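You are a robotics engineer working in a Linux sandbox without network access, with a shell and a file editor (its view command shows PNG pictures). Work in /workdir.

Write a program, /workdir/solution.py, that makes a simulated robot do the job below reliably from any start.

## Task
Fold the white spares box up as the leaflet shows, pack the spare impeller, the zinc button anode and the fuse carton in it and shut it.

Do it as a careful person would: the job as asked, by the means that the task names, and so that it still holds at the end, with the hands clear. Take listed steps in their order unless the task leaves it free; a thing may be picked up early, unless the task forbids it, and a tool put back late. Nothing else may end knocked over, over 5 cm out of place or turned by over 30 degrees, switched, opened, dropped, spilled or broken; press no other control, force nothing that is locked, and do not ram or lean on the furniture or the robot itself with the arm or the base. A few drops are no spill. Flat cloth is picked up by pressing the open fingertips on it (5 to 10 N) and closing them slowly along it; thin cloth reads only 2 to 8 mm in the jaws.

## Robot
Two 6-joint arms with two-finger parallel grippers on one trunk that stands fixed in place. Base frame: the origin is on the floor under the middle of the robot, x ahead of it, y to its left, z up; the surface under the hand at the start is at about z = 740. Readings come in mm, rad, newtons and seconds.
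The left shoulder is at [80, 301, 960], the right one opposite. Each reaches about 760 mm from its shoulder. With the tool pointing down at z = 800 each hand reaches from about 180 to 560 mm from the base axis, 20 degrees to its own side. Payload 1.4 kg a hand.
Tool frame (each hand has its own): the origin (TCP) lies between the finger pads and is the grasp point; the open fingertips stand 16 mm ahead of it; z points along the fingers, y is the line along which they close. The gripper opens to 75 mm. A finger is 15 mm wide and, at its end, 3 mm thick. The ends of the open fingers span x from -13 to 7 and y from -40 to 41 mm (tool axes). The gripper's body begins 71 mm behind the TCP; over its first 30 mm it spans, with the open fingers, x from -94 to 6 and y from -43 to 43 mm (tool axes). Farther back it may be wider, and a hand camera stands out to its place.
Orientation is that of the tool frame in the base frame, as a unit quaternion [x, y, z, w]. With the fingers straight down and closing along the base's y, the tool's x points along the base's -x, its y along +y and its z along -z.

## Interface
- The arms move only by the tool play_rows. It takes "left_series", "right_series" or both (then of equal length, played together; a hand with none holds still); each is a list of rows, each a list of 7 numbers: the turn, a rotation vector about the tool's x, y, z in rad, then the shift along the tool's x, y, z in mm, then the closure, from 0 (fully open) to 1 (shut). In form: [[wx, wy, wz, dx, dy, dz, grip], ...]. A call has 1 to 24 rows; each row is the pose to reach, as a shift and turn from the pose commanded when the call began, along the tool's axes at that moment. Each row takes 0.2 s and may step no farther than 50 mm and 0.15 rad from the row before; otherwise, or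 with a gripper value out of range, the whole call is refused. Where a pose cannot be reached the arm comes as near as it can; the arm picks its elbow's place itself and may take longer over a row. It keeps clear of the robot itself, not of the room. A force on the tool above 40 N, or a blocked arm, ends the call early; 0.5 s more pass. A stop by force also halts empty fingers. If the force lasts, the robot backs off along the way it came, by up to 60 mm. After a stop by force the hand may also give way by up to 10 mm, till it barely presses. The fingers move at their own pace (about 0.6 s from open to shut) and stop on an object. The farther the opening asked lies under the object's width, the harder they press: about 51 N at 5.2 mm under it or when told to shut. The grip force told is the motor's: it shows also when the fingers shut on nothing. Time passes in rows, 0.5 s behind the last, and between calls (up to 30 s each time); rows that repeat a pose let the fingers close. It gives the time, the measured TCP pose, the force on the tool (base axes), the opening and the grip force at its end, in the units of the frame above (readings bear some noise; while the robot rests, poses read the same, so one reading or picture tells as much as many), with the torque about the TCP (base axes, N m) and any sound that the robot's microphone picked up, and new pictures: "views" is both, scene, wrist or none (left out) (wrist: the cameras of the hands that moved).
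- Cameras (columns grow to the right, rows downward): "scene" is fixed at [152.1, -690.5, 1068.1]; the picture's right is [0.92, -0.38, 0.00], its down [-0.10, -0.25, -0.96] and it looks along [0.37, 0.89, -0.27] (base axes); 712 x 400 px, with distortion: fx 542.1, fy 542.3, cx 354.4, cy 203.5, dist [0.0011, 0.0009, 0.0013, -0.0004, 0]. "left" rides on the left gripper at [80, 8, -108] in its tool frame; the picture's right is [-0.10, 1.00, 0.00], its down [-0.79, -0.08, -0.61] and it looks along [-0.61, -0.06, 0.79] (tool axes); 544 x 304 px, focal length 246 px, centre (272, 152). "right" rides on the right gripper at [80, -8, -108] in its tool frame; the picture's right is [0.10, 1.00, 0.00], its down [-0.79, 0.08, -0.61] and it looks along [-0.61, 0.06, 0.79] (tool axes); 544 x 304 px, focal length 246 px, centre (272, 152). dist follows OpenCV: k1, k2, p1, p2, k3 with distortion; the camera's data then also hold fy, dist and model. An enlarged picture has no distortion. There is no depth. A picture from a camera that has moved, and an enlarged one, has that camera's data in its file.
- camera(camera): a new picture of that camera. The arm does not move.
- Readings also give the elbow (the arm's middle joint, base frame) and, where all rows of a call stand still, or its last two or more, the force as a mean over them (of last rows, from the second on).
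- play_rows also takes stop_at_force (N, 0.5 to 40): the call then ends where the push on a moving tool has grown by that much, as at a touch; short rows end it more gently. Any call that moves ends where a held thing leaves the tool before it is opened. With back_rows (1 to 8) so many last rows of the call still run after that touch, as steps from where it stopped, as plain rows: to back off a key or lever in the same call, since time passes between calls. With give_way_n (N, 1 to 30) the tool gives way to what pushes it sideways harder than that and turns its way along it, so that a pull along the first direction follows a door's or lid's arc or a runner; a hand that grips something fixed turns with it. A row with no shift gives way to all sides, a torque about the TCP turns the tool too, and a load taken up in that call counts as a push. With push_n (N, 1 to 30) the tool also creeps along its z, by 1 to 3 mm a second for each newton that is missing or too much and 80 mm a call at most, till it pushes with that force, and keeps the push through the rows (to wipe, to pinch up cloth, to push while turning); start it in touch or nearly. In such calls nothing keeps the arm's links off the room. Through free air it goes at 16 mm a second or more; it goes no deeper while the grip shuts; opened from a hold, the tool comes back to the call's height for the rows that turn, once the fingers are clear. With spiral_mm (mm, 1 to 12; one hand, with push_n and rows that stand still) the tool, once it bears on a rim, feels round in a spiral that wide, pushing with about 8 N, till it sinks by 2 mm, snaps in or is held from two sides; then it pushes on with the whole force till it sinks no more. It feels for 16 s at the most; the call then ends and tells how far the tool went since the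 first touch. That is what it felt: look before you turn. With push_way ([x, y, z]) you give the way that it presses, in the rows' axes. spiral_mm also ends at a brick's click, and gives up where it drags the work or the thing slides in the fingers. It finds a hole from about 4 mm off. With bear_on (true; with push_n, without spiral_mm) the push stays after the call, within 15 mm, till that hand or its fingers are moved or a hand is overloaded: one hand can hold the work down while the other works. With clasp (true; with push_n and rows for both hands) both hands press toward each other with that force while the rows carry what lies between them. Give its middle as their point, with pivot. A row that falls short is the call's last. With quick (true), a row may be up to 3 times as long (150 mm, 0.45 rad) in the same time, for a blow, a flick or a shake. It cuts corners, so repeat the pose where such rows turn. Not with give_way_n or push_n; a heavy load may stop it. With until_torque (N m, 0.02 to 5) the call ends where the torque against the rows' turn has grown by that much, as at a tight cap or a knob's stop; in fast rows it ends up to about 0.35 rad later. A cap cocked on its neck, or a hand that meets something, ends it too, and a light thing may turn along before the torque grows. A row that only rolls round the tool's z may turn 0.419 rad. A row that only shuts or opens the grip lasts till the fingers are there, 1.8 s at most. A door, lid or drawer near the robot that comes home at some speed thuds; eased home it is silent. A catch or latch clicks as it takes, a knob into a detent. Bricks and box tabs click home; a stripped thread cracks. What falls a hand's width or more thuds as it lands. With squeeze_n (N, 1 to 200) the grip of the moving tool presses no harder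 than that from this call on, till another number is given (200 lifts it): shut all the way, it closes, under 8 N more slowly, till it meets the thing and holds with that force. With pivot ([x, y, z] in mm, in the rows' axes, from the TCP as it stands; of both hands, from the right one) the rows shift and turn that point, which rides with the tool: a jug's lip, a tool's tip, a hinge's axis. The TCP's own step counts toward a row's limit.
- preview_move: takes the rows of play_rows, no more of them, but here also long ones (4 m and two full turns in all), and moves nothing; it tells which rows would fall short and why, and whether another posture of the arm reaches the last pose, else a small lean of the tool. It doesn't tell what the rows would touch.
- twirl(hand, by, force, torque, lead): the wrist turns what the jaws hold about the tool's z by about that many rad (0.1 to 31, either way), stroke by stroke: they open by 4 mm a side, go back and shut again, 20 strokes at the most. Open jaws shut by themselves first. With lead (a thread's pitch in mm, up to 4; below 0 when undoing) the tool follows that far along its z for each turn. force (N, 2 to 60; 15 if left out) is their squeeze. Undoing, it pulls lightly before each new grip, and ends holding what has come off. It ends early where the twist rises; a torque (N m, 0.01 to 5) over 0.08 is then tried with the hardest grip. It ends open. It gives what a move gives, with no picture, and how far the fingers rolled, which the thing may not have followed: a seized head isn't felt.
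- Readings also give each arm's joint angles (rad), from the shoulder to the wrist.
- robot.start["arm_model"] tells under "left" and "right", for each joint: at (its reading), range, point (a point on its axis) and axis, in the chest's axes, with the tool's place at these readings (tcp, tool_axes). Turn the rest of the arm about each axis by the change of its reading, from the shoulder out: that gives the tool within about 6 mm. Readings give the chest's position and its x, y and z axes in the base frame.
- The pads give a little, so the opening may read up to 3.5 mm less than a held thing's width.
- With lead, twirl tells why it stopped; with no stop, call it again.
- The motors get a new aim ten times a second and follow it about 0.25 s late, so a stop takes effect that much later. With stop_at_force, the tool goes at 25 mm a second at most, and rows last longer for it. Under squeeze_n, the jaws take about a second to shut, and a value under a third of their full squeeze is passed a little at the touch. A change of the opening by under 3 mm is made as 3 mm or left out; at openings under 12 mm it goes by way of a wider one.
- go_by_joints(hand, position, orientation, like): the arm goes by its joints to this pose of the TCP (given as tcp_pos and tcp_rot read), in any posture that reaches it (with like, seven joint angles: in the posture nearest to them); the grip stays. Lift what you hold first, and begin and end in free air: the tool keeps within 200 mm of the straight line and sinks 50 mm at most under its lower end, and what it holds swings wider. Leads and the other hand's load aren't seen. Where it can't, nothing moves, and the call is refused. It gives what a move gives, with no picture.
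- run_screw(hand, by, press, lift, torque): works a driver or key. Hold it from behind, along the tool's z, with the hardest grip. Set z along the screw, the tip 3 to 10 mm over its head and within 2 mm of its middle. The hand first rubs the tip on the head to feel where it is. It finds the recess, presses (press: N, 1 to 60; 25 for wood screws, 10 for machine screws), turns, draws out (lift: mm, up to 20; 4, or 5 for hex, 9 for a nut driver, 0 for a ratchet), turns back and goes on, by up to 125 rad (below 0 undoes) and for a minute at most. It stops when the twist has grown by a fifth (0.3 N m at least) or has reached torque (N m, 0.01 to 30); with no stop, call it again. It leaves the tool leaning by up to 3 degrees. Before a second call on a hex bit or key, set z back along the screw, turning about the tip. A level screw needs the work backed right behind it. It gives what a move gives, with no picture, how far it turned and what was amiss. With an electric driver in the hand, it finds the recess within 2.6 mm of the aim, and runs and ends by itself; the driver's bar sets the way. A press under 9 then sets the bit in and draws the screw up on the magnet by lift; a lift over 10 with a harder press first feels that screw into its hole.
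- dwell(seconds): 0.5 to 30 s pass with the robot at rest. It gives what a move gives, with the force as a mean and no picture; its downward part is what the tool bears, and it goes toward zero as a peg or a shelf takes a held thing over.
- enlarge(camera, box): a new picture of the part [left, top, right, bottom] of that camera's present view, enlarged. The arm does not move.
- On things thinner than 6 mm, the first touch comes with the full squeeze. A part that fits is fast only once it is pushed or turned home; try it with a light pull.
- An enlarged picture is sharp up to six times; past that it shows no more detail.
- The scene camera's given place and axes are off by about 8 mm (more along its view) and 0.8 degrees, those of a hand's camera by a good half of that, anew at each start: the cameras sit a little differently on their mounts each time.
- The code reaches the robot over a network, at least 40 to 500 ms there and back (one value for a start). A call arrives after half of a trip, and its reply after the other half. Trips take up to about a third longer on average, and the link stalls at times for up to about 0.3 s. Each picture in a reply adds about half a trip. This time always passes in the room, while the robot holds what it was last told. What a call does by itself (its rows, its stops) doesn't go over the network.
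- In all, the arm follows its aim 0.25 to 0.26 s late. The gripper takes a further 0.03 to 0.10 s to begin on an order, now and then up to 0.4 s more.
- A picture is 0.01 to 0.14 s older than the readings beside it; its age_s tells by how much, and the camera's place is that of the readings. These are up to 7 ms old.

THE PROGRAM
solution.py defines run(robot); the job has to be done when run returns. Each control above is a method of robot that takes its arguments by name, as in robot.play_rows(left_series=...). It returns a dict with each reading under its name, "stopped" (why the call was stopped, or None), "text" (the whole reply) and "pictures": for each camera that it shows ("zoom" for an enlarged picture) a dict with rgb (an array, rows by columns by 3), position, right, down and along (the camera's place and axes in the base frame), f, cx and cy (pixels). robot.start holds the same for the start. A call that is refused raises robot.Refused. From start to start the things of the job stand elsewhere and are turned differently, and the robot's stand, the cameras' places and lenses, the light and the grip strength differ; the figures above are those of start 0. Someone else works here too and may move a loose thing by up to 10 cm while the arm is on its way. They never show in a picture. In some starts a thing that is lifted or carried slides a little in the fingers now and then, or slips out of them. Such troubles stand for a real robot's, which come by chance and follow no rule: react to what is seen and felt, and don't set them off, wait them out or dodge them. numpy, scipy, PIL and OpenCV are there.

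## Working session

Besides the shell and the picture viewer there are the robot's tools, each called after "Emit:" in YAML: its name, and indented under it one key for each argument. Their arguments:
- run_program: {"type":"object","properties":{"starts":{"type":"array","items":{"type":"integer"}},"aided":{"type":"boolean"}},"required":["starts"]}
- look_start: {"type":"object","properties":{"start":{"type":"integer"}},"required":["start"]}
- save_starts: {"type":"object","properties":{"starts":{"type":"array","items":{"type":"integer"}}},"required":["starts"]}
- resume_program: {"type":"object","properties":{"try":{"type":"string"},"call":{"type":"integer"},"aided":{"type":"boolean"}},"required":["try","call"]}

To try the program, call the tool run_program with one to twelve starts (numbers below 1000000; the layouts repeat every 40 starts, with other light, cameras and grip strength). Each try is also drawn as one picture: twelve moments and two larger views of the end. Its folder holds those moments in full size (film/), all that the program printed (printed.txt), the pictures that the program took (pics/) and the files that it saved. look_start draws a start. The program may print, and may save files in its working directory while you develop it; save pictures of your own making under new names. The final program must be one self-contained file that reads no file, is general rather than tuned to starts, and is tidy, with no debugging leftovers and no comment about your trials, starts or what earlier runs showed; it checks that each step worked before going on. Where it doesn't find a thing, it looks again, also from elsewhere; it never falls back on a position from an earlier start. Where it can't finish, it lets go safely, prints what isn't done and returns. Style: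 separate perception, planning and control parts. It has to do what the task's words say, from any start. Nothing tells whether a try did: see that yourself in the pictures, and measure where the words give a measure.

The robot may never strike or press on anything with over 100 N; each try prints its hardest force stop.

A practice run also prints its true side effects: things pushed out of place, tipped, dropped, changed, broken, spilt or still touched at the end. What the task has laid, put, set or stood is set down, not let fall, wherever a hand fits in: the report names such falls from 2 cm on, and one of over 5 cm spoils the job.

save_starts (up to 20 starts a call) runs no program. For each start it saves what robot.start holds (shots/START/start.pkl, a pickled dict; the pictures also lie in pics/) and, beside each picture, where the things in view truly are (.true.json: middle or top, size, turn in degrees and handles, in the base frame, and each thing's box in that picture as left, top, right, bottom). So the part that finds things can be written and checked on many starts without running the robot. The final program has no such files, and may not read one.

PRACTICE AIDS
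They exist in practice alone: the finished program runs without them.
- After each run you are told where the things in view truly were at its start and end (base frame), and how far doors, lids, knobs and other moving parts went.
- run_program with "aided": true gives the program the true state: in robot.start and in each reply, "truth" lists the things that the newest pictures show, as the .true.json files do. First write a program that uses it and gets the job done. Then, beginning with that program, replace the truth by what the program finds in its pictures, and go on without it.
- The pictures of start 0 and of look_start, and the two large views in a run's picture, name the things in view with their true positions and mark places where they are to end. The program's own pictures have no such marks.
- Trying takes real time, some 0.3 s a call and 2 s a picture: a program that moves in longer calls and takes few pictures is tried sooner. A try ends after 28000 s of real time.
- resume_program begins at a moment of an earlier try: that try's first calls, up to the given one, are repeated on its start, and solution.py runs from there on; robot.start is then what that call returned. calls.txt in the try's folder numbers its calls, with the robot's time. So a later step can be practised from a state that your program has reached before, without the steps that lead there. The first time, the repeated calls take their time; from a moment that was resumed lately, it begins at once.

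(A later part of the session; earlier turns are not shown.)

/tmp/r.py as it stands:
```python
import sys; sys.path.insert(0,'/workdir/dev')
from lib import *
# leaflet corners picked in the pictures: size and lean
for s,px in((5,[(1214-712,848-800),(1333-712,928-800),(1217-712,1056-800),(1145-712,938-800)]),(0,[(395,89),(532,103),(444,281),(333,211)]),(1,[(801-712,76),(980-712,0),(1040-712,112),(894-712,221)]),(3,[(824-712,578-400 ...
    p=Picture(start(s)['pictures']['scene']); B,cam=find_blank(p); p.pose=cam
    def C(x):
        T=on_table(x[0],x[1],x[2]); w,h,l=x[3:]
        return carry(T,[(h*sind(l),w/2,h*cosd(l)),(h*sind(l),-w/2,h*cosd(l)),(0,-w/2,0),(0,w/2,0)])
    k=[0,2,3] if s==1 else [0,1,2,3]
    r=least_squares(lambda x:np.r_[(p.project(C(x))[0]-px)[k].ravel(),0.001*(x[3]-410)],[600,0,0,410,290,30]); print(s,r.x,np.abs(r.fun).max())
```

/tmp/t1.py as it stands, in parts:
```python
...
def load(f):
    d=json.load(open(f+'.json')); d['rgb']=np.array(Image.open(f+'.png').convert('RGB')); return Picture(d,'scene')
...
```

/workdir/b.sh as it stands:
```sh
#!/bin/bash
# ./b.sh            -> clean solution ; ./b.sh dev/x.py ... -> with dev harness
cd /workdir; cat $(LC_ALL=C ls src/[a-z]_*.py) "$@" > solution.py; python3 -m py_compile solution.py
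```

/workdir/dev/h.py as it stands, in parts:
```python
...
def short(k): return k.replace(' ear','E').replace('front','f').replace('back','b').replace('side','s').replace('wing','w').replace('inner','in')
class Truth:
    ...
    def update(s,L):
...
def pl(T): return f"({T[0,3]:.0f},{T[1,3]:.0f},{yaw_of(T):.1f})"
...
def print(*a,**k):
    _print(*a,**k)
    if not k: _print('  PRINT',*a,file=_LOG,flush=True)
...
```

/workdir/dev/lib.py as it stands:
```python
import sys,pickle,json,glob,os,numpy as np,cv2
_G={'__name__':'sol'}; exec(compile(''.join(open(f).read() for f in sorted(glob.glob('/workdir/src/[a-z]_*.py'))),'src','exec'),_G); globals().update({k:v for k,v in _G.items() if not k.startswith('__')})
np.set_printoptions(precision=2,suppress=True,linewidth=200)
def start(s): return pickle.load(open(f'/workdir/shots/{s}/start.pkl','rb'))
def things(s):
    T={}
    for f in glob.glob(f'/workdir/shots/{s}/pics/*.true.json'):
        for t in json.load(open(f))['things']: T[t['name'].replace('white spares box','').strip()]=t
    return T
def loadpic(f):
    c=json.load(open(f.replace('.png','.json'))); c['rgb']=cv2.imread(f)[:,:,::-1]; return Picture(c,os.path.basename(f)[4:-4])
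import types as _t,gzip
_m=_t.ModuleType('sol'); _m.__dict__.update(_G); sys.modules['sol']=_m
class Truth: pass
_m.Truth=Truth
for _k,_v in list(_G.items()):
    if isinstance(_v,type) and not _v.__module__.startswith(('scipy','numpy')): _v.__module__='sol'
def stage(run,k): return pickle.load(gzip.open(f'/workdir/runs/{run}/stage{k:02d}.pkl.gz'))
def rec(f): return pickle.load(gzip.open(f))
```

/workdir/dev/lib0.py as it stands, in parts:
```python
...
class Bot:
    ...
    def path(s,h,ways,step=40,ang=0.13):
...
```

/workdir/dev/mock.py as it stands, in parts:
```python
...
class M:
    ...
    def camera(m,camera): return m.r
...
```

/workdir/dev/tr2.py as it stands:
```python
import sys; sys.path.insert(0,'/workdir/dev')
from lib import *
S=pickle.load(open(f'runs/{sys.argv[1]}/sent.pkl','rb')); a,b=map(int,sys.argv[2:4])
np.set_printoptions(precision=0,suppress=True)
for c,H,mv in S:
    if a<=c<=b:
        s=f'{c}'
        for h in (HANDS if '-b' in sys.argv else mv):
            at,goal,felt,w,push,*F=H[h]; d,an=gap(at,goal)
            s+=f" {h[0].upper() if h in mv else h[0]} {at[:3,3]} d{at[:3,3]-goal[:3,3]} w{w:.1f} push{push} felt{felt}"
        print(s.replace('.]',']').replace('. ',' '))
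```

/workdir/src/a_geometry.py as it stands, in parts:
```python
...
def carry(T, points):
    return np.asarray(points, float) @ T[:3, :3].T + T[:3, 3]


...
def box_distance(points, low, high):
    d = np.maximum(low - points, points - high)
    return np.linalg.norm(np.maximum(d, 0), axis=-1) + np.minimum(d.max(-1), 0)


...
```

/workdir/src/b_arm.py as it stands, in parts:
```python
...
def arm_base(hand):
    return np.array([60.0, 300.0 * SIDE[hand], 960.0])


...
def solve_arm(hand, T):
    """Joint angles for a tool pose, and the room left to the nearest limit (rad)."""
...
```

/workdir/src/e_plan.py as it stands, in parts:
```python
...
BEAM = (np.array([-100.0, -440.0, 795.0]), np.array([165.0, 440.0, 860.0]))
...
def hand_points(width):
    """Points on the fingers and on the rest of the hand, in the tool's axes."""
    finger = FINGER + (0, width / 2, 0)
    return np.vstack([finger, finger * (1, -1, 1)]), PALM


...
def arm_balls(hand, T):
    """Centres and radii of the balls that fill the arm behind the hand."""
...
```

```bash
cd /workdir && grep -v "^  sites\|resumed" runs/067_start54/log.txt | cut -c1-190 | sed 's/ w0.0 g[0-9]*//g; s/    peek//' | head -24; echo; grep -v "^  sites\|resumed" runs/068_start55/log.txt | cut -c1-190 | sed 's/ w0.0 g[0-9]*//g; s/    peek//'| head -24; python3 dev/tr2.py 066_start54 510 530 -b | cut -c1-150 | head -30
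```

```text
STAGE 19 shut the box call 498 clock 1475 11:46:16
  look 502 r2 (405,176,-173.8) mis 0.82 d0.6 b=27 lid=3 flap=75 [4s] err(-0.1,2.0,0.1) b:27/28 lid:3/1 flap:75/73
  script stop_in_front 502-508 w0.0
 516  (404,178,-173.9) b=27.9 lid=1.0 flap=73.0 w+=89.6 w-=89.5  r:d[1 1 3] r[0 0 0] f[ 0  2 -1] l:d[-1  2 -2] r[-1  0 -1] f[ 0 -2 -7]
 521  (404,178,-173.8) b=90.5 lid=17.8 flap=72.9 w+=89.6 w-=89.5  r:d[0 2 5] r[0 0 0] f[ 0  2 -1] l:d[-1  2 -2] r[-1  0 -1] f[ 0 -2 -7]
 525  (404,178,-173.8) b=90.5 lid=59.4 flap=72.6 w-=89.5  r:d[-1  2  2] r[0 0 0] f[ 0  1 -3] l:d[-1  2 -2] r[-1  0 -1] f[ 0 -2 -7]
  script bring_lid_over 508-525 w0.0
 529  (404,178,-173.8) b=90.5 lid=59.6 flap=72.6 w-=89.5  r:d[-1  2  2] r[0 0 0] f[ 0  1 -3] l:d[1 0 3] r[ 0  0 -1] f[ 0 -1 -1]
 533  (404,178,-173.8) b=90.1 lid=63.0 flap=83.9  r:d[-2  2 -2] r[1 0 0] f[ 0  2 -2] l:d[ 0 -1  2] r[ 0  0 -1] f[ 0 -3 -3]
 537  (404,178,-173.9) b=87.1 lid=68.1 flap=94.2  r:d[-2  2 -3] r[1 0 0] f[ 0  2 -2] l:d[-1 -2  3] r[ 1  0 -1] f[ 1 -4 -3]
 541  (405,175,-173.4) b=85.6 lid=74.0 flap=105.5  r:d[-3  3 -2] r[0 0 0] f[ 0  2 -2] l:d[-1 -3  5] r[ 1  0 -1] f[ 1 -5 -3]
 545  (405,174,-173.5) b=86.3 lid=78.5 flap=106.7  r:d[-3  3 -1] r[0 0 0] f[ 0  2 -2] l:d[-1 -4  6] r[ 1  0 -1] f[ 1 -3 -1]
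 549  (405,174,-173.4) b=86.7 lid=82.6 flap=103.4  r:d[-3  2  0] r[0 0 0] f[ 0  2 -3] l:d[-1 -6  3] r[ 1  1 -1] f[ 1 -3  0]
 553  (405,174,-173.4) b=86.9 lid=84.1 flap=92.5  r:d[-2  2 -1] r[0 0 0] f[ 0  1 -4] l:d[1 1 3] r[0 0 0] f[0 1 0]
  script tuck_flap 525-553 w0.0
 557  (405,174,-173.3) b=87.8 lid=93.4 flap=86.4  r:d[-4  1 -5] r[0 0 0] f[ 0  0 -3] l:d[1 1 3] r[0 0 0] f[0 1 0]
 562  (405,174,-173.3) b=87.7 lid=94.0 flap=85.8 w-=88.8  r:d[1 0 1] r[0 0 0] f[ 0 -1  0] l:d[2 1 4] r[0 0 0] f[0 0 0]
  look 567 l1 (407,173,-173.9) mis 0.88 d0.8 lid=99 [2s] err(-1.7,1.9,-0.6) b:84/88 lid:99/94 flap:96/86
  saved 19 567
  PRINT ALL DONE 567
ALL DONE f=90 top=90 in=90 b=84 lid=99 flap=96 s+=90 fE+=90 bE+=84 w+=90 s-=90 fE-=90 bE-=85 w-=89 TRUE f=90 top=89 in=90 b=88 lid=94 flap=86 s+=90 fE+=90 bE+=90 w+=89 s-=90 fE-=90 bE-=90 w-

STAGE 19 shut the box call 479 clock 1420 11:59:38
  look 486 l2 (429,-142,-4.3) mis 0.81 d0.6 b=20 lid=14 flap=74 [5s] err(1.6,0.7,0.2) b:20/20 lid:14/14 flap:74/72 w+:85/89
  script stop_in_front 486-492 w0.0
 501  (428,-143,-4.6) b=20.1 lid=14.3 flap=72.0 w+=89.2 w-=89.5  l:d[0 0 2] r[0 0 0] f[ 0 -1 -1] r:d[-1 -1 -2] r[1 0 0] f[ 0  1 -6]
 506  (428,-143,-4.5) b=81.5 lid=31.4 flap=71.9 w+=89.2 w-=89.5  l:d[ 2 -1  2] r[0 0 1] f[ 0 -2 -1] r:d[-1 -1 -1] r[1 0 0] f[ 0  1 -6]
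 510  (428,-142,-4.6) b=90.5 lid=61.3 flap=71.6 w+=89.2 w-=89.5  l:d[0 0 1] r[0 0 0] f[ 0 -1 -2] r:d[-1 -1 -1] r[1 0 0] f[ 0  1 -6]
  script bring_lid_over 492-510 w0.0
 514  (428,-142,-4.6) b=90.5 lid=61.6 flap=71.6 w+=89.1 w-=89.5  l:d[1 0 1] r[-1  0  0] f[ 0 -1 -2] r:d[0 1 3] r[0 0 0] f[ 0  0 -1]
 518  (428,-142,-4.6) b=90.4 lid=65.4 flap=78.3 w-=89.5  l:d[ 0 -1 -5] r[-1  0  0] f[ 0 -2 -2] r:d[-1  1  2] r[0 0 0] f[ 0  2 -2]
 522  (428,-142,-4.6) b=85.4 lid=72.8 flap=90.5 w-=89.5  l:d[ 0  0 -6] r[-1  0  0] f[ 0 -3 -2] r:d[0 3 1] r[0 0 0] f[ 0  3 -2]
 526  (428,-140,-4.6) b=86.0 lid=76.4 flap=104.0 w-=89.1  l:d[ 0  0 -6] r[-1  0  0] f[-1 -2 -2] r:d[0 1 3] r[0 0 0] f[ 0  4 -2]
 530  (428,-138,-4.5) b=86.5 lid=80.4 flap=102.0 w-=89.0  l:d[-1 -1 -4] r[-1  0  0] f[ 0 -3 -2] r:d[0 2 5] r[0 0 0] f[1 3 0]
 534  (428,-138,-4.7) b=87.0 lid=85.6 flap=98.1 w-=88.9  l:d[-1 -1 -2] r[-1  0  0] f[ 0 -2 -2] r:d[-1  5  3] r[-1  0  0] f[0 3 0]
 538  (428,-138,-4.6) b=87.3 lid=88.8 flap=90.2 w-=88.9  l:d[ 0  0 -8] r[-1  0  0] f[ 0 -2 -3] r:d[ 0 -1  3] r[0 0 0] f[ 0 -1  1]
  script tuck_flap 510-538 w0.0
 542  (428,-138,-4.6) b=88.4 lid=94.2 flap=85.7 w-=88.9  l:d[-1  1 -6] r[-1  0  0] f[ 0 -2 -3] r:d[ 0 -1  3] r[0 0 0] f[ 0 -1  1]
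 547  (428,-138,-4.5) b=87.7 lid=94.5 flap=85.2 w-=88.9  l:d[ 1  3 -3] r[-1  0  0] f[-1  2  2] r:d[ 2 -1  4] r[ 0 -1  0] f[0 0 1]
  look 551 l1 (430,-138,-4.4) mis 1.49 d0.9 lid=97 [3s] err(2.5,-0.2,0.1) b:84/88 lid:97/94
  saved 19 551
  PRINT ALL DONE 551
ALL DONE f=90 top=90 in=90 b=84 lid=97 flap=88 s+=90 fE+=90 bE+=86 w+=85 s-=90 fE-=90 bE-=86 w-=91 TRUE f=90 top=89 in=90 b=88 lid=94 flap=85 s+=90 fE+=90 bE+=90 w+=89 s-=90 fE-=90 bE-=90 w-
510 l [397 274 753] d[ 2  2 -2] w0.0 push[ 0  0 -6] felt[ 0 -1 -6] R [434 -93 839] d[ 0  1 -1] w0.0 push[0 0 0] felt[ 0 -0  0]
511 l [397 274 753] d[ 2  2 -2] w0.0 push[ 0  0 -6] felt[ 0 -1 -6] R [433 -74 823] d[ 0  1 -0] w0.0 push[0 0 0] felt[ 1  1 -0]
512 l [397 274 753] d[ 2  2 -2] w0.0 push[ 0  0 -6] felt[ 0 -1 -6] R [422  17 916] d[-1  5  7] w0.0 push[-0  1  0] felt[1 0 1]
513 l [398 274 753] d[ 2  2 -1] w0.0 push[ 0  0 -6] felt[ 0 -1 -6] R [408 133 925] d[-2  3  3] w0.0 push[-0  1 -1] felt[0 1 0]
514 l [398 274 753] d[ 2  2 -1] w0.0 push[ 0  0 -6] felt[ 0 -1 -6] R [403 177 852] d[-2  3  0] w0.0 push[-0  1 -2] felt[ 0  1 -2]
515 L [397 266 861] d[ 1 -1  4] w0.0 push[0 0 0] felt[ 0 -1 -1] r [402 177 852] d[-3  3 -0] w0.0 push[-0  1 -2] felt[ 0  1 -2]
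516 L [397 253 850] d[ 0 -3  3] w0.0 push[ 0 -1 -1] felt[ 0 -2 -2] R [401 180 849] d[-5  3 -4] w0.0 push[-0  2 -2] felt[ 0  1 -1]
517 L [398 245 846] d[ 0 -4  5] w0.0 push[ 0 -2 -1] felt[ 1 -3 -2] R [400 180 849] d[-5  3 -4] w0.0 push[-0  2 -2] felt[ 0  1 -1]
518 L [397 238 836] d[-1 -6  5] w0.0 push[ 0 -3  0] felt[ 1 -4 -2] R [400 185 842] d[-5  4 -4] w0.0 push[-0  2 -3] felt[-0  1 -1]
519 L [400 241 825] d[ 2 -5  7] w0.0 push[ 0 -3  0] felt[ 1 -3 -1] R [399 186 841] d[-5  1  4] w0.0 push[-0  2 -3] felt[ 0  2 -2]
520 L [397 245 815] d[-0 -6  7] w0.0 push[ 0 -4  1] felt[ 1 -4 -1] R [399 190 841] d[-5  2 14] w0.0 push[-0  2 -3] felt[ 0  3 -4]
521 L [395 295 858] d[ 2 -1  4] w0.0 push[0 0 0] felt[-0  1  1] R [400 190 841] d[-4  2 16] w0.0 push[-0  2 -3] felt[ 1  4 -6]
522 l [395 295 858] d[ 2 -1  4] w0.0 push[0 0 0] felt[-0  1  1] R [401 195 839] d[-3  5 27] w0.0 push[-0  1 -3] felt[ 1  5 -8]
523 l [395 295 858] d[ 2 -1  4] w0.0 push[0 0 0] felt[-0  1  1] R [401 195 840] d[-3  5 27] w0.0 push[-0  1 -3] felt[ 1  6 -9]
524 l [395 295 858] d[ 2 -1  4] w0.0 push[0 0 0] felt[-0  1  1] R [401 195 839] d[-3  5 26] w0.0 push[-0  1 -4] felt[ 1  5 -9]
525 l [395 295 859] d[ 3 -1  4] w0.0 push[0 0 0] felt[-0  1  1] R [401 195 839] d[-3  5 26] w0.0 push[-0  1 -5] felt[  1   5 -10]
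526 l [395 295 859] d[ 3 -1  4] w0.0 push[0 0 0] felt[-0  1  1] R [401 195 838] d[-3  5 26] w0.0 push[-0  1 -6] felt[  1   4 -10]
527 l [395 295 859] d[ 3 -1  4] w0.0 push[0 0 0] felt[-0  1  1] R [400 195 838] d[-3  5 25] w0.0 push[-0  1 -6] felt[  1   4 -11]
528 l [395 295 859] d[ 3 -1  4] w0.0 push[0 0 0] felt[-0  1  1] R [401 195 839] d[-3  5 26] w0.0 push[-0  1 -7] felt[  1   5 -12]
529 l [395 296 858] d[ 3 -0  4] w0.0 push[0 0 0] felt[-0  1  1] R [400 196 838] d[-4  6 26] w0.0 push[-0  1 -8] felt[  1   5 -12]
530 l [395 296 858] d[ 3 -0  4] w0.0 push[0 0 0] felt[-0  1  1] R [401 195 838] d[-3  5 26] w0.0 push[-0  1 -8] felt[  1   5 -13]
```

```bash
cd /workdir && python3 dev/tr2.py 066_start55 497 512 -b | cut -c1-150; cat > dev/pk.py <<'EOF'
def run(robot):
    t=Truth()
    for k in range(2):
        for c in ('scene','left','right'): t.update(robot.camera(camera=c)['truth'])
    print(pl(t.B),' '.join(f"{short(k)}={t.ang[k]:.1f}" for k in t.fresh))
EOF
./b.sh dev/h.py dev/pk.py; sed -n '515,524p' runs/066_start54/calls.txt;  sed -n '503,510p' runs/066_start55/calls.txt
```

```text
497 L [448 129 841] d[-1  1 -1] w0.0 push[0 0 0] felt[ 0 -1 -0] r [ 419 -239  753] d[-2 -2 -1] w0.0 push[ 0  0 -6] felt[ 0  1 -6]
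498 L [448 109 828] d[ 0 -1  2] w0.0 push[0 0 0] felt[ 0 -1 -0] r [ 419 -239  753] d[-2 -2 -1] w0.0 push[ 0  0 -6] felt[ 0  1 -6]
499 L [442  19 912] d[ 1 -2  4] w0.0 push[-0 -1  0] felt[ 1 -1  1] r [ 419 -239  753] d[-2 -2 -1] w0.0 push[ 0  0 -6] felt[ 0  1 -6]
500 L [431 -99 926] d[-1 -4  4] w0.0 push[-0 -1 -1] felt[-0 -1  0] r [ 420 -239  753] d[-2 -3 -1] w0.0 push[ 0  0 -6] felt[ 0  1 -6]
501 L [ 428 -142  854] d[-1 -3  1] w0.0 push[-0 -1 -2] felt[ 0 -1 -2] r [ 420 -239  753] d[-2 -3 -1] w0.0 push[ 0  0 -6] felt[ 0  1 -6]
502 l [ 428 -142  854] d[-1 -3  1] w0.0 push[-0 -1 -2] felt[ 0 -1 -2] R [ 422 -233  860] d[ 0 -0  3] w0.0 push[0 0 0] felt[-0  1 -1]
503 L [ 427 -144  850] d[-1 -3 -4] w0.0 push[-0 -2 -2] felt[-0 -1 -1] R [ 420 -221  850] d[-2  0  3] w0.0 push[ 0  1 -1] felt[ 0  2 -2]
504 L [ 428 -144  849] d[-1 -2 -3] w0.0 push[-0 -2 -2] felt[-0 -2 -1] R [ 423 -213  843] d[-0  1  2] w0.0 push[ 0  2 -1] felt[-0  3 -2]
505 L [ 425 -149  843] d[-3 -3 -3] w0.0 push[-0 -2 -3] felt[-0 -1 -1] R [ 423 -208  838] d[-0  1  7] w0.0 push[0 3 0] felt[ 0  5 -3]
506 L [ 425 -151  842] d[-3 -1  5] w0.0 push[-0 -2 -3] felt[ 0 -3 -3] R [ 423 -213  826] d[ 0 -1  8] w0.0 push[0 3 0] felt[ 0  5 -2]
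507 L [ 425 -154  842] d[-3 -1 14] w0.0 push[-0 -2 -3] felt[ 0 -4 -5] R [ 423 -215  816] d[-0  1  8] w0.0 push[0 4 1] felt[ 1  5 -2]
508 L [ 426 -154  841] d[-2 -1 15] w0.0 push[-0 -2 -3] felt[ 1 -4 -6] R [ 419 -263  857] d[-0 -2  3] w0.0 push[0 0 0] felt[-0 -0  1]
509 L [ 427 -157  840] d[-1 -2 27] w0.0 push[-0 -1 -3] felt[ 1 -5 -8] r [ 419 -263  857] d[-0 -2  3] w0.0 push[0 0 0] felt[-0 -0  1]
510 L [ 427 -157  840] d[-1 -2 27] w0.0 push[-0 -1 -3] felt[ 1 -5 -8] r [ 419 -264  858] d[-0 -2  4] w0.0 push[0 0 0] felt[-0 -0  1]
511 L [ 426 -158  840] d[-1 -3 27] w0.0 push[-0 -1 -4] felt[ 1 -5 -9] r [ 419 -264  858] d[-0 -2  4] w0.0 push[0 0 0] felt[-0 -0  1]
512 L [ 426 -157  839] d[-2 -2 26] w0.0 push[-0 -1 -5] felt[  1  -5 -10] r [ 419 -264  858] d[-0 -2  4] w0.0 push[0 0 0] felt[-0 -0  1]
515 1522.8 s play_rows
516 1524.8 s play_rows
517 1526.4 s play_rows
518 1528.2 s play_rows
519 1530.0 s play_rows
520 1531.7 s play_rows
521 1535.4 s play_rows
522 1537.8 s play_rows
523 1539.2 s play_rows
524 1540.7 s play_rows
503 1484.0 s play_rows
504 1485.5 s play_rows
505 1487.3 s play_rows
506 1489.0 s play_rows
507 1490.5 s play_rows
508 1494.1 s play_rows
509 1496.5 s play_rows
510 1497.8 s play_rows
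```

Emit:
resume_program:
  try: "066_start54"
  call: 520
  aided: true

```text
start 54: the program ran to its end; ended at 1535 s after 6 calls; force stops 0; side effects: spares box lid is still touched; spares box flap is still touched; picture: runs/069_start54/film.png
truly, at the start (base frame, mm): white spares box middle [296.0, 214.0, 741.0], turned 172.0 degrees; spare impeller middle [250.0, 466.0, 751.0], turned -64.0 degrees; white spares box inside top [296.0, 213.0, 743.0], turned 172.0 degrees; zinc button anode middle [430.0, 540.0, 750.0], turned 163.0 degrees; fuse carton middle [349.0, -258.0, 750.0], turned -70.0 degrees; white spares box lid middle [267.0, 15.0, 741.0], turned to 0.0 degrees (shut 90.0, open 0.0); white spares box right front ear middle [190.0, 334.0, 741.0], turned to -0.0 degrees (shut 90.0, open 0.0); white spares box lid flap middle [253.0, -77.0, 741.0], turned to 0.0 degrees (shut 90.0, open 0.0); white spares box wall top middle [316.0, 346.0, 741.0], turned to -0.0 degrees (shut 90.0, open 0.0); white spares box inner wall middle [320.0, 375.0, 741.0], turned to -0.0 degrees (shut 90.0, open 0.0); white spares box front wall middle [311.0, 317.0, 741.0], turned to -0.0 degrees (shut 90.0, open 0.0); white spares box left lid wing middle [378.0, -4.0, 741.0], turned to 0.0 degrees (shut 90.0, open 0.0); white spares box back wall middle [281.0, 112.0, 741.0], turned to -0.0 degrees (shut 90.0, open 0.0); white spares box right lid wing middle [156.0, 28.0, 741.0], turned to 0.0 degrees (shut 90.0, open 0.0); white spares box right side middle [175.0, 232.0, 741.0], turned to 0.0 degrees (shut 90.0, open 0.0); white spares box left back ear middle [403.0, 95.0, 741.0], turned to 0.0 degrees (shut 90.0, open 0.0)
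truly, at the end (base frame, mm): white spares box lid flap middle [396.0, 228.0, 816.0], turned to 97.0 degrees (shut 90.0, open 0.0); white spares box wall top middle [395.0, 237.0, 795.0], turned to 88.9 degrees (shut 90.0, open 0.0); white spares box lid middle [403.0, 156.0, 816.0], turned to 71.7 degrees (shut 90.0, open 0.0); white spares box front wall middle [394.0, 240.0, 768.0], turned to 89.5 degrees (shut 90.0, open 0.0); white spares box back wall middle [411.0, 88.0, 768.0], turned to 90.4 degrees (shut 90.0, open 0.0); white spares box right side middle [306.0, 154.0, 768.0], turned to 89.2 degrees (shut 90.0, open 0.0); box leaflet middle [625.0, 275.0, 873.0], turned -81.0 degrees
truly, parts that move: white spares box lid turns from 90 (shut) to 0 (open) degrees: 0 at the start, 0 to 76.6 on the way, 71.7 at the end; white spares box right front ear turns from 90 (shut) to 0 (open) degrees: -0 at the start, -0 to -0 on the way, -0 at the end; white spares box lid flap turns from 90 (shut) to 0 (open) degrees: 0 at the start, 0 to 97 on the way, 97 at the end; white spares box wall top turns from 90 (shut) to 0 (open) degrees: -0 at the start, -0 to 88.9 on the way, 88.9 at the end; white spares box inner wall turns from 90 (shut) to 0 (open) degrees: -0 at the start, -0 to 90.3 on the way, 90.3 at the end; white spares box front wall turns from 90 (shut) to 0 (open) degrees: -0 at the start, -0 to 89.5 on the way, 89.5 at the end; white spares box left lid wing turns from 90 (shut) to 0 (open) degrees: 0 at the start, 0 to 89.5 on the way, 89.1 at the end; white spares box back wall turns from 90 (shut) to 0 (open) degrees: -0 at the start, -0 to 90.5 on the way, 90.4 at the end
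(403,164,-173.9) s+=89.2 w-=89.1 bE+=89.9 f=89.5 in=90.3 s-=89.2 b=90.4 flap=97.0 top=88.9 lid=71.8 w+=89.3
```

```bash
cd /workdir; sed -n 1,100p src/b_arm.py | grep -v '^$' | head -90; python3 - <<'EOF'
import sys; sys.path.insert(0,'/workdir/dev')
from lib import *
S=pickle.load(open('/workdir/runs/066_start68/sent.pkl','rb'))
for c,d,h in S[-3:]:
    T=d['left'][1]; print(c,h,T[:3,3],T[:3,2],T[:3,0],np.degrees(solve_arm('left',T)[0]))
    p=carry(T,np.vstack(hand_points(75))); print('  beam',box_distance(p,*BEAM).min(),'base',np.hypot(*(p-arm_base('left'))[:,:2].T).min())
    c,r=arm_balls('left',T); print('  upper arm',(cdist(p,c[:4])-r[:4]).min(0),'cam',carry(T,(80,8,-115)))
EOF
grep -h "meets" runs/066_*/log.txt | head
```

```text
# =============================================================================
# Model of an arm
# =============================================================================
# Joints as used here: azimuth, shoulder, elbow, wrist pitch, wrist yaw, roll.
JOINT_LOW = np.array([-2.58, -1.535, 0.035, -1.535, -1.535, -2.059])
JOINT_HIGH = np.array([2.58, 2.059, 3.054, 1.535, 1.535, 2.059])
UPPER_ARM, FOREARM, FOREARM_BEND = 264.0, 252.24, 0.2402
WRIST, HAND_LENGTH, HAND_OFFSET = 74.0, 166.3, 44.0
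OPENING = 75.0
TIP = np.array([0.0, 0.0, 16.0])
STIFFNESS = np.array([80.0, 80.0, 80.0, 10.0, 10.0, 10.0]) * 1000.0  # N mm / rad
def arm_base(hand):
    return np.array([60.0, 300.0 * SIDE[hand], 960.0])
def joints_read(hand, reply):
    q, s = reply[hand + "_joint angles"], SIDE[hand]
    return np.array([-s * q[0], q[1], q[3], q[4], s * (q[5] - np.pi / 2), -s * q[6]])
def arm_chain(hand, q):
    """Shoulder, elbow, wrist pitch and wrist yaw points, and the tool's pose."""
    out = np.array([np.cos(q[0]), np.sin(q[0]), 0.0])
    left = np.array([-out[1], out[0], 0.0])
    fore, pitch = q[1] + q[2] - FOREARM_BEND, q[1] + q[2] + q[3] - np.pi / 2
    shoulder = arm_base(hand) + 20.0 * out
    elbow = shoulder + UPPER_ARM * (np.sin(q[1]) * out + np.cos(q[1]) * Z)
    wrist = elbow + FOREARM * (np.sin(fore) * out + np.cos(fore) * Z)
    ahead = np.cos(pitch) * out - np.sin(pitch) * Z
    under = -np.sin(pitch) * out - np.cos(pitch) * Z
    z = np.cos(q[4]) * ahead + np.sin(q[4]) * left
    beside = np.sin(q[4]) * ahead - np.cos(q[4]) * left
    x = np.cos(q[5]) * under - np.sin(q[5]) * beside
    y = -np.sin(q[5]) * under - np.cos(q[5]) * beside
    knuckle = wrist + WRIST * ahead
    tool = pose(np.column_stack([x, y, z]), knuckle + HAND_LENGTH * z + HAND_OFFSET * x)
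    return np.array([shoulder, elbow, wrist, knuckle]), tool
def forward(hand, q):
    return arm_chain(hand, q)[1]
def tip_jacobian(hand, q):
    """How far the fingertip moves for each joint's turn (mm / rad)."""
    tip = carry(forward(hand, q), TIP)
    return np.column_stack([(carry(forward(hand, q + 1e-5 * e), TIP) - tip) / 1e-5 for e in np.eye(6)])
def solve_arm(hand, T):
    """Joint angles for a tool pose, and the room left to the nearest limit (rad)."""
    x, z = T[:3, 0], T[:3, 2]
    w = T[:3, 3] - HAND_LENGTH * z - HAND_OFFSET * x - arm_base(hand)
    azimuth = np.arctan2(w[1], w[0])
    out = np.array([np.cos(azimuth), np.sin(azimuth), 0.0])
    left = np.array([-out[1], out[0], 0.0])
    yaw = np.arcsin(np.clip(z @ left, -1, 1))
    pitch = np.arctan2(-z[2], z @ out)
    r, h = np.hypot(w[0], w[1]) - 20.0 - WRIST * np.cos(pitch), w[2] + WRIST * np.sin(pitch)
    span = np.hypot(r, h)
    bend = np.arccos(np.clip((span**2 - UPPER_ARM**2 - FOREARM**2) / (2 * UPPER_ARM * FOREARM), -1, 1))
    shoulder = np.arctan2(r, h) - np.arctan2(FOREARM * np.sin(bend), UPPER_ARM + FOREARM * np.cos(bend))
    elbow = bend + FOREARM_BEND
    under = -np.sin(pitch) * out - np.cos(pitch) * Z
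    beside = np.sin(yaw) * (np.cos(pitch) * out - np.sin(pitch) * Z) - np.cos(yaw) * left
    q = np.array([azimuth, shoulder, elbow, pitch - shoulder - elbow + np.pi / 2, yaw, np.arctan2(-x @ beside, x @ under)])
    room = min((q - JOINT_LOW).min(), (JOINT_HIGH - q).min(), (UPPER_ARM + FOREARM - span) / 100.0)
    return q, float(room)
class ArmModel:
    """Where the tool and its camera truly are, given what the motors read."""
    # Joint zeros, base shift and turn, camera shift and turn, sag of three joints.
    SPREAD = np.r_[np.radians([0.3, 0.5, 0.5, 2.5, 2.5, 2.5]), 8, 4, 2.5, np.radians([0.4, 0.4, 0.5]),
                   [5.0] * 3, np.radians([0.4] * 3), np.radians([0.5] * 3)]
    def __init__(self, hand, start):
        self.hand = hand
        self.usual = np.zeros(len(self.SPREAD))
        self.usual[[1, 2, 9, 10, 18, 19, 20]] = np.radians([0.15, 0.35, 0.45 * SIDE[hand], -0.45, 0.3, 0.15, 0.95])
        self.x = self.usual.copy()
        self.lens = Picture(start["pictures"][hand], hand)
        self.mount = inverse(forward(hand, joints_read(hand, start))) @ self.lens.pose
    def offsets(self, q, x):
        fore = np.sin(q[1] + q[2] - FOREARM_BEND)
        hand = np.sin(q[1] + q[2] + q[3]) * np.cos(q[4])
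        return x[:6] + np.r_[0, x[18:21] * [np.sin(q[1]) + 0.7 * fore + 0.3 * hand - 1.3, fore + 0.4 * hand - 1, hand], 0, 0]
    def base(self, x):
        foot = arm_base(self.hand)
        return shifted(about(foot, spin(x[9:12])), x[6:9])
    def tool(self, q, x=None):
        x = self.x if x is None else x
        return self.base(x) @ forward(self.hand, q + self.offsets(q, x))
152 ['left'] [249.67 294.61 824.99] [-0. -0. -1.] [-0.27 -0.96  0.  ] [ 10.39  -2.44 145.13  37.32  -0.   -63.86]
  beam 29.028743219313007 base 130.2461149872179
  upper arm [100.04 126.35 164.51 198.66] cam [220.26 219.79 940.  ]
153 ['left'] [249.67 294.61 824.99] [-0. -0. -1.] [-0.27 -0.96  0.  ] [ 10.39  -2.44 145.13  37.32  -0.   -63.86]
  beam 29.028743219313007 base 130.2461149872179
  upper arm [100.04 126.35 164.51 198.66] cam [220.26 219.79 940.  ]
155 ['left'] [222.71 302.07 825.04] [ 0.  0. -1.] [-1.   -0.09 -0.  ] [  1.61  -2.1  144.78  37.3    0.03  -3.38]
  beam 46.63723586535147 base 68.43446968914198
  upper arm [ 56.3  110.41 168.26 204.63] cam [142.29 303.02 940.03]
   TEXT 155 left OOR: row 11 (row 11: meets the robot's body; short by 1.0 mm and 0.07 rad)
```

```bash
cd /workdir; wc -l src/*.py; cat b.sh; cat dev/r.py; ls runs | tail -20
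```

```text
   137 src/a_geometry.py
   170 src/b_arm.py
   165 src/c_box.py
   208 src/d_see.py
   157 src/d_seeb.py
   186 src/d_seec.py
   259 src/e_plan.py
   346 src/e_planb.py
   221 src/e_planc.py
   205 src/f_control.py
   540 src/g_job.py
  2594 total
#!/bin/bash
# ./b.sh            -> clean solution ; ./b.sh dev/x.py ... -> with dev harness
cd /workdir; cat $(LC_ALL=C ls src/[a-z]_*.py) "$@" > solution.py; python3 -m py_compile solution.py
RESUME=[('066_start54',18),('066_start55',18)]; TRIES=1; UNTIL=19
@wrap_method(Worker,'perform')
def _pf(old,j,s):
    if s.name=='bring_lid_over': PEEK[:]=[['scene','left','right'],['back','lid','flap','wing+','wing-'],[j.lid_hand,j.front_hand]]
    old(j,s)
062_start35
063_start0
063_start14
063_start21
063_start3
064_start14
065_start14
066_start41
066_start43
066_start47
066_start48
066_start49
066_start54
066_start55
066_start61
066_start68
066_start69
067_start54
068_start55
069_start54
```

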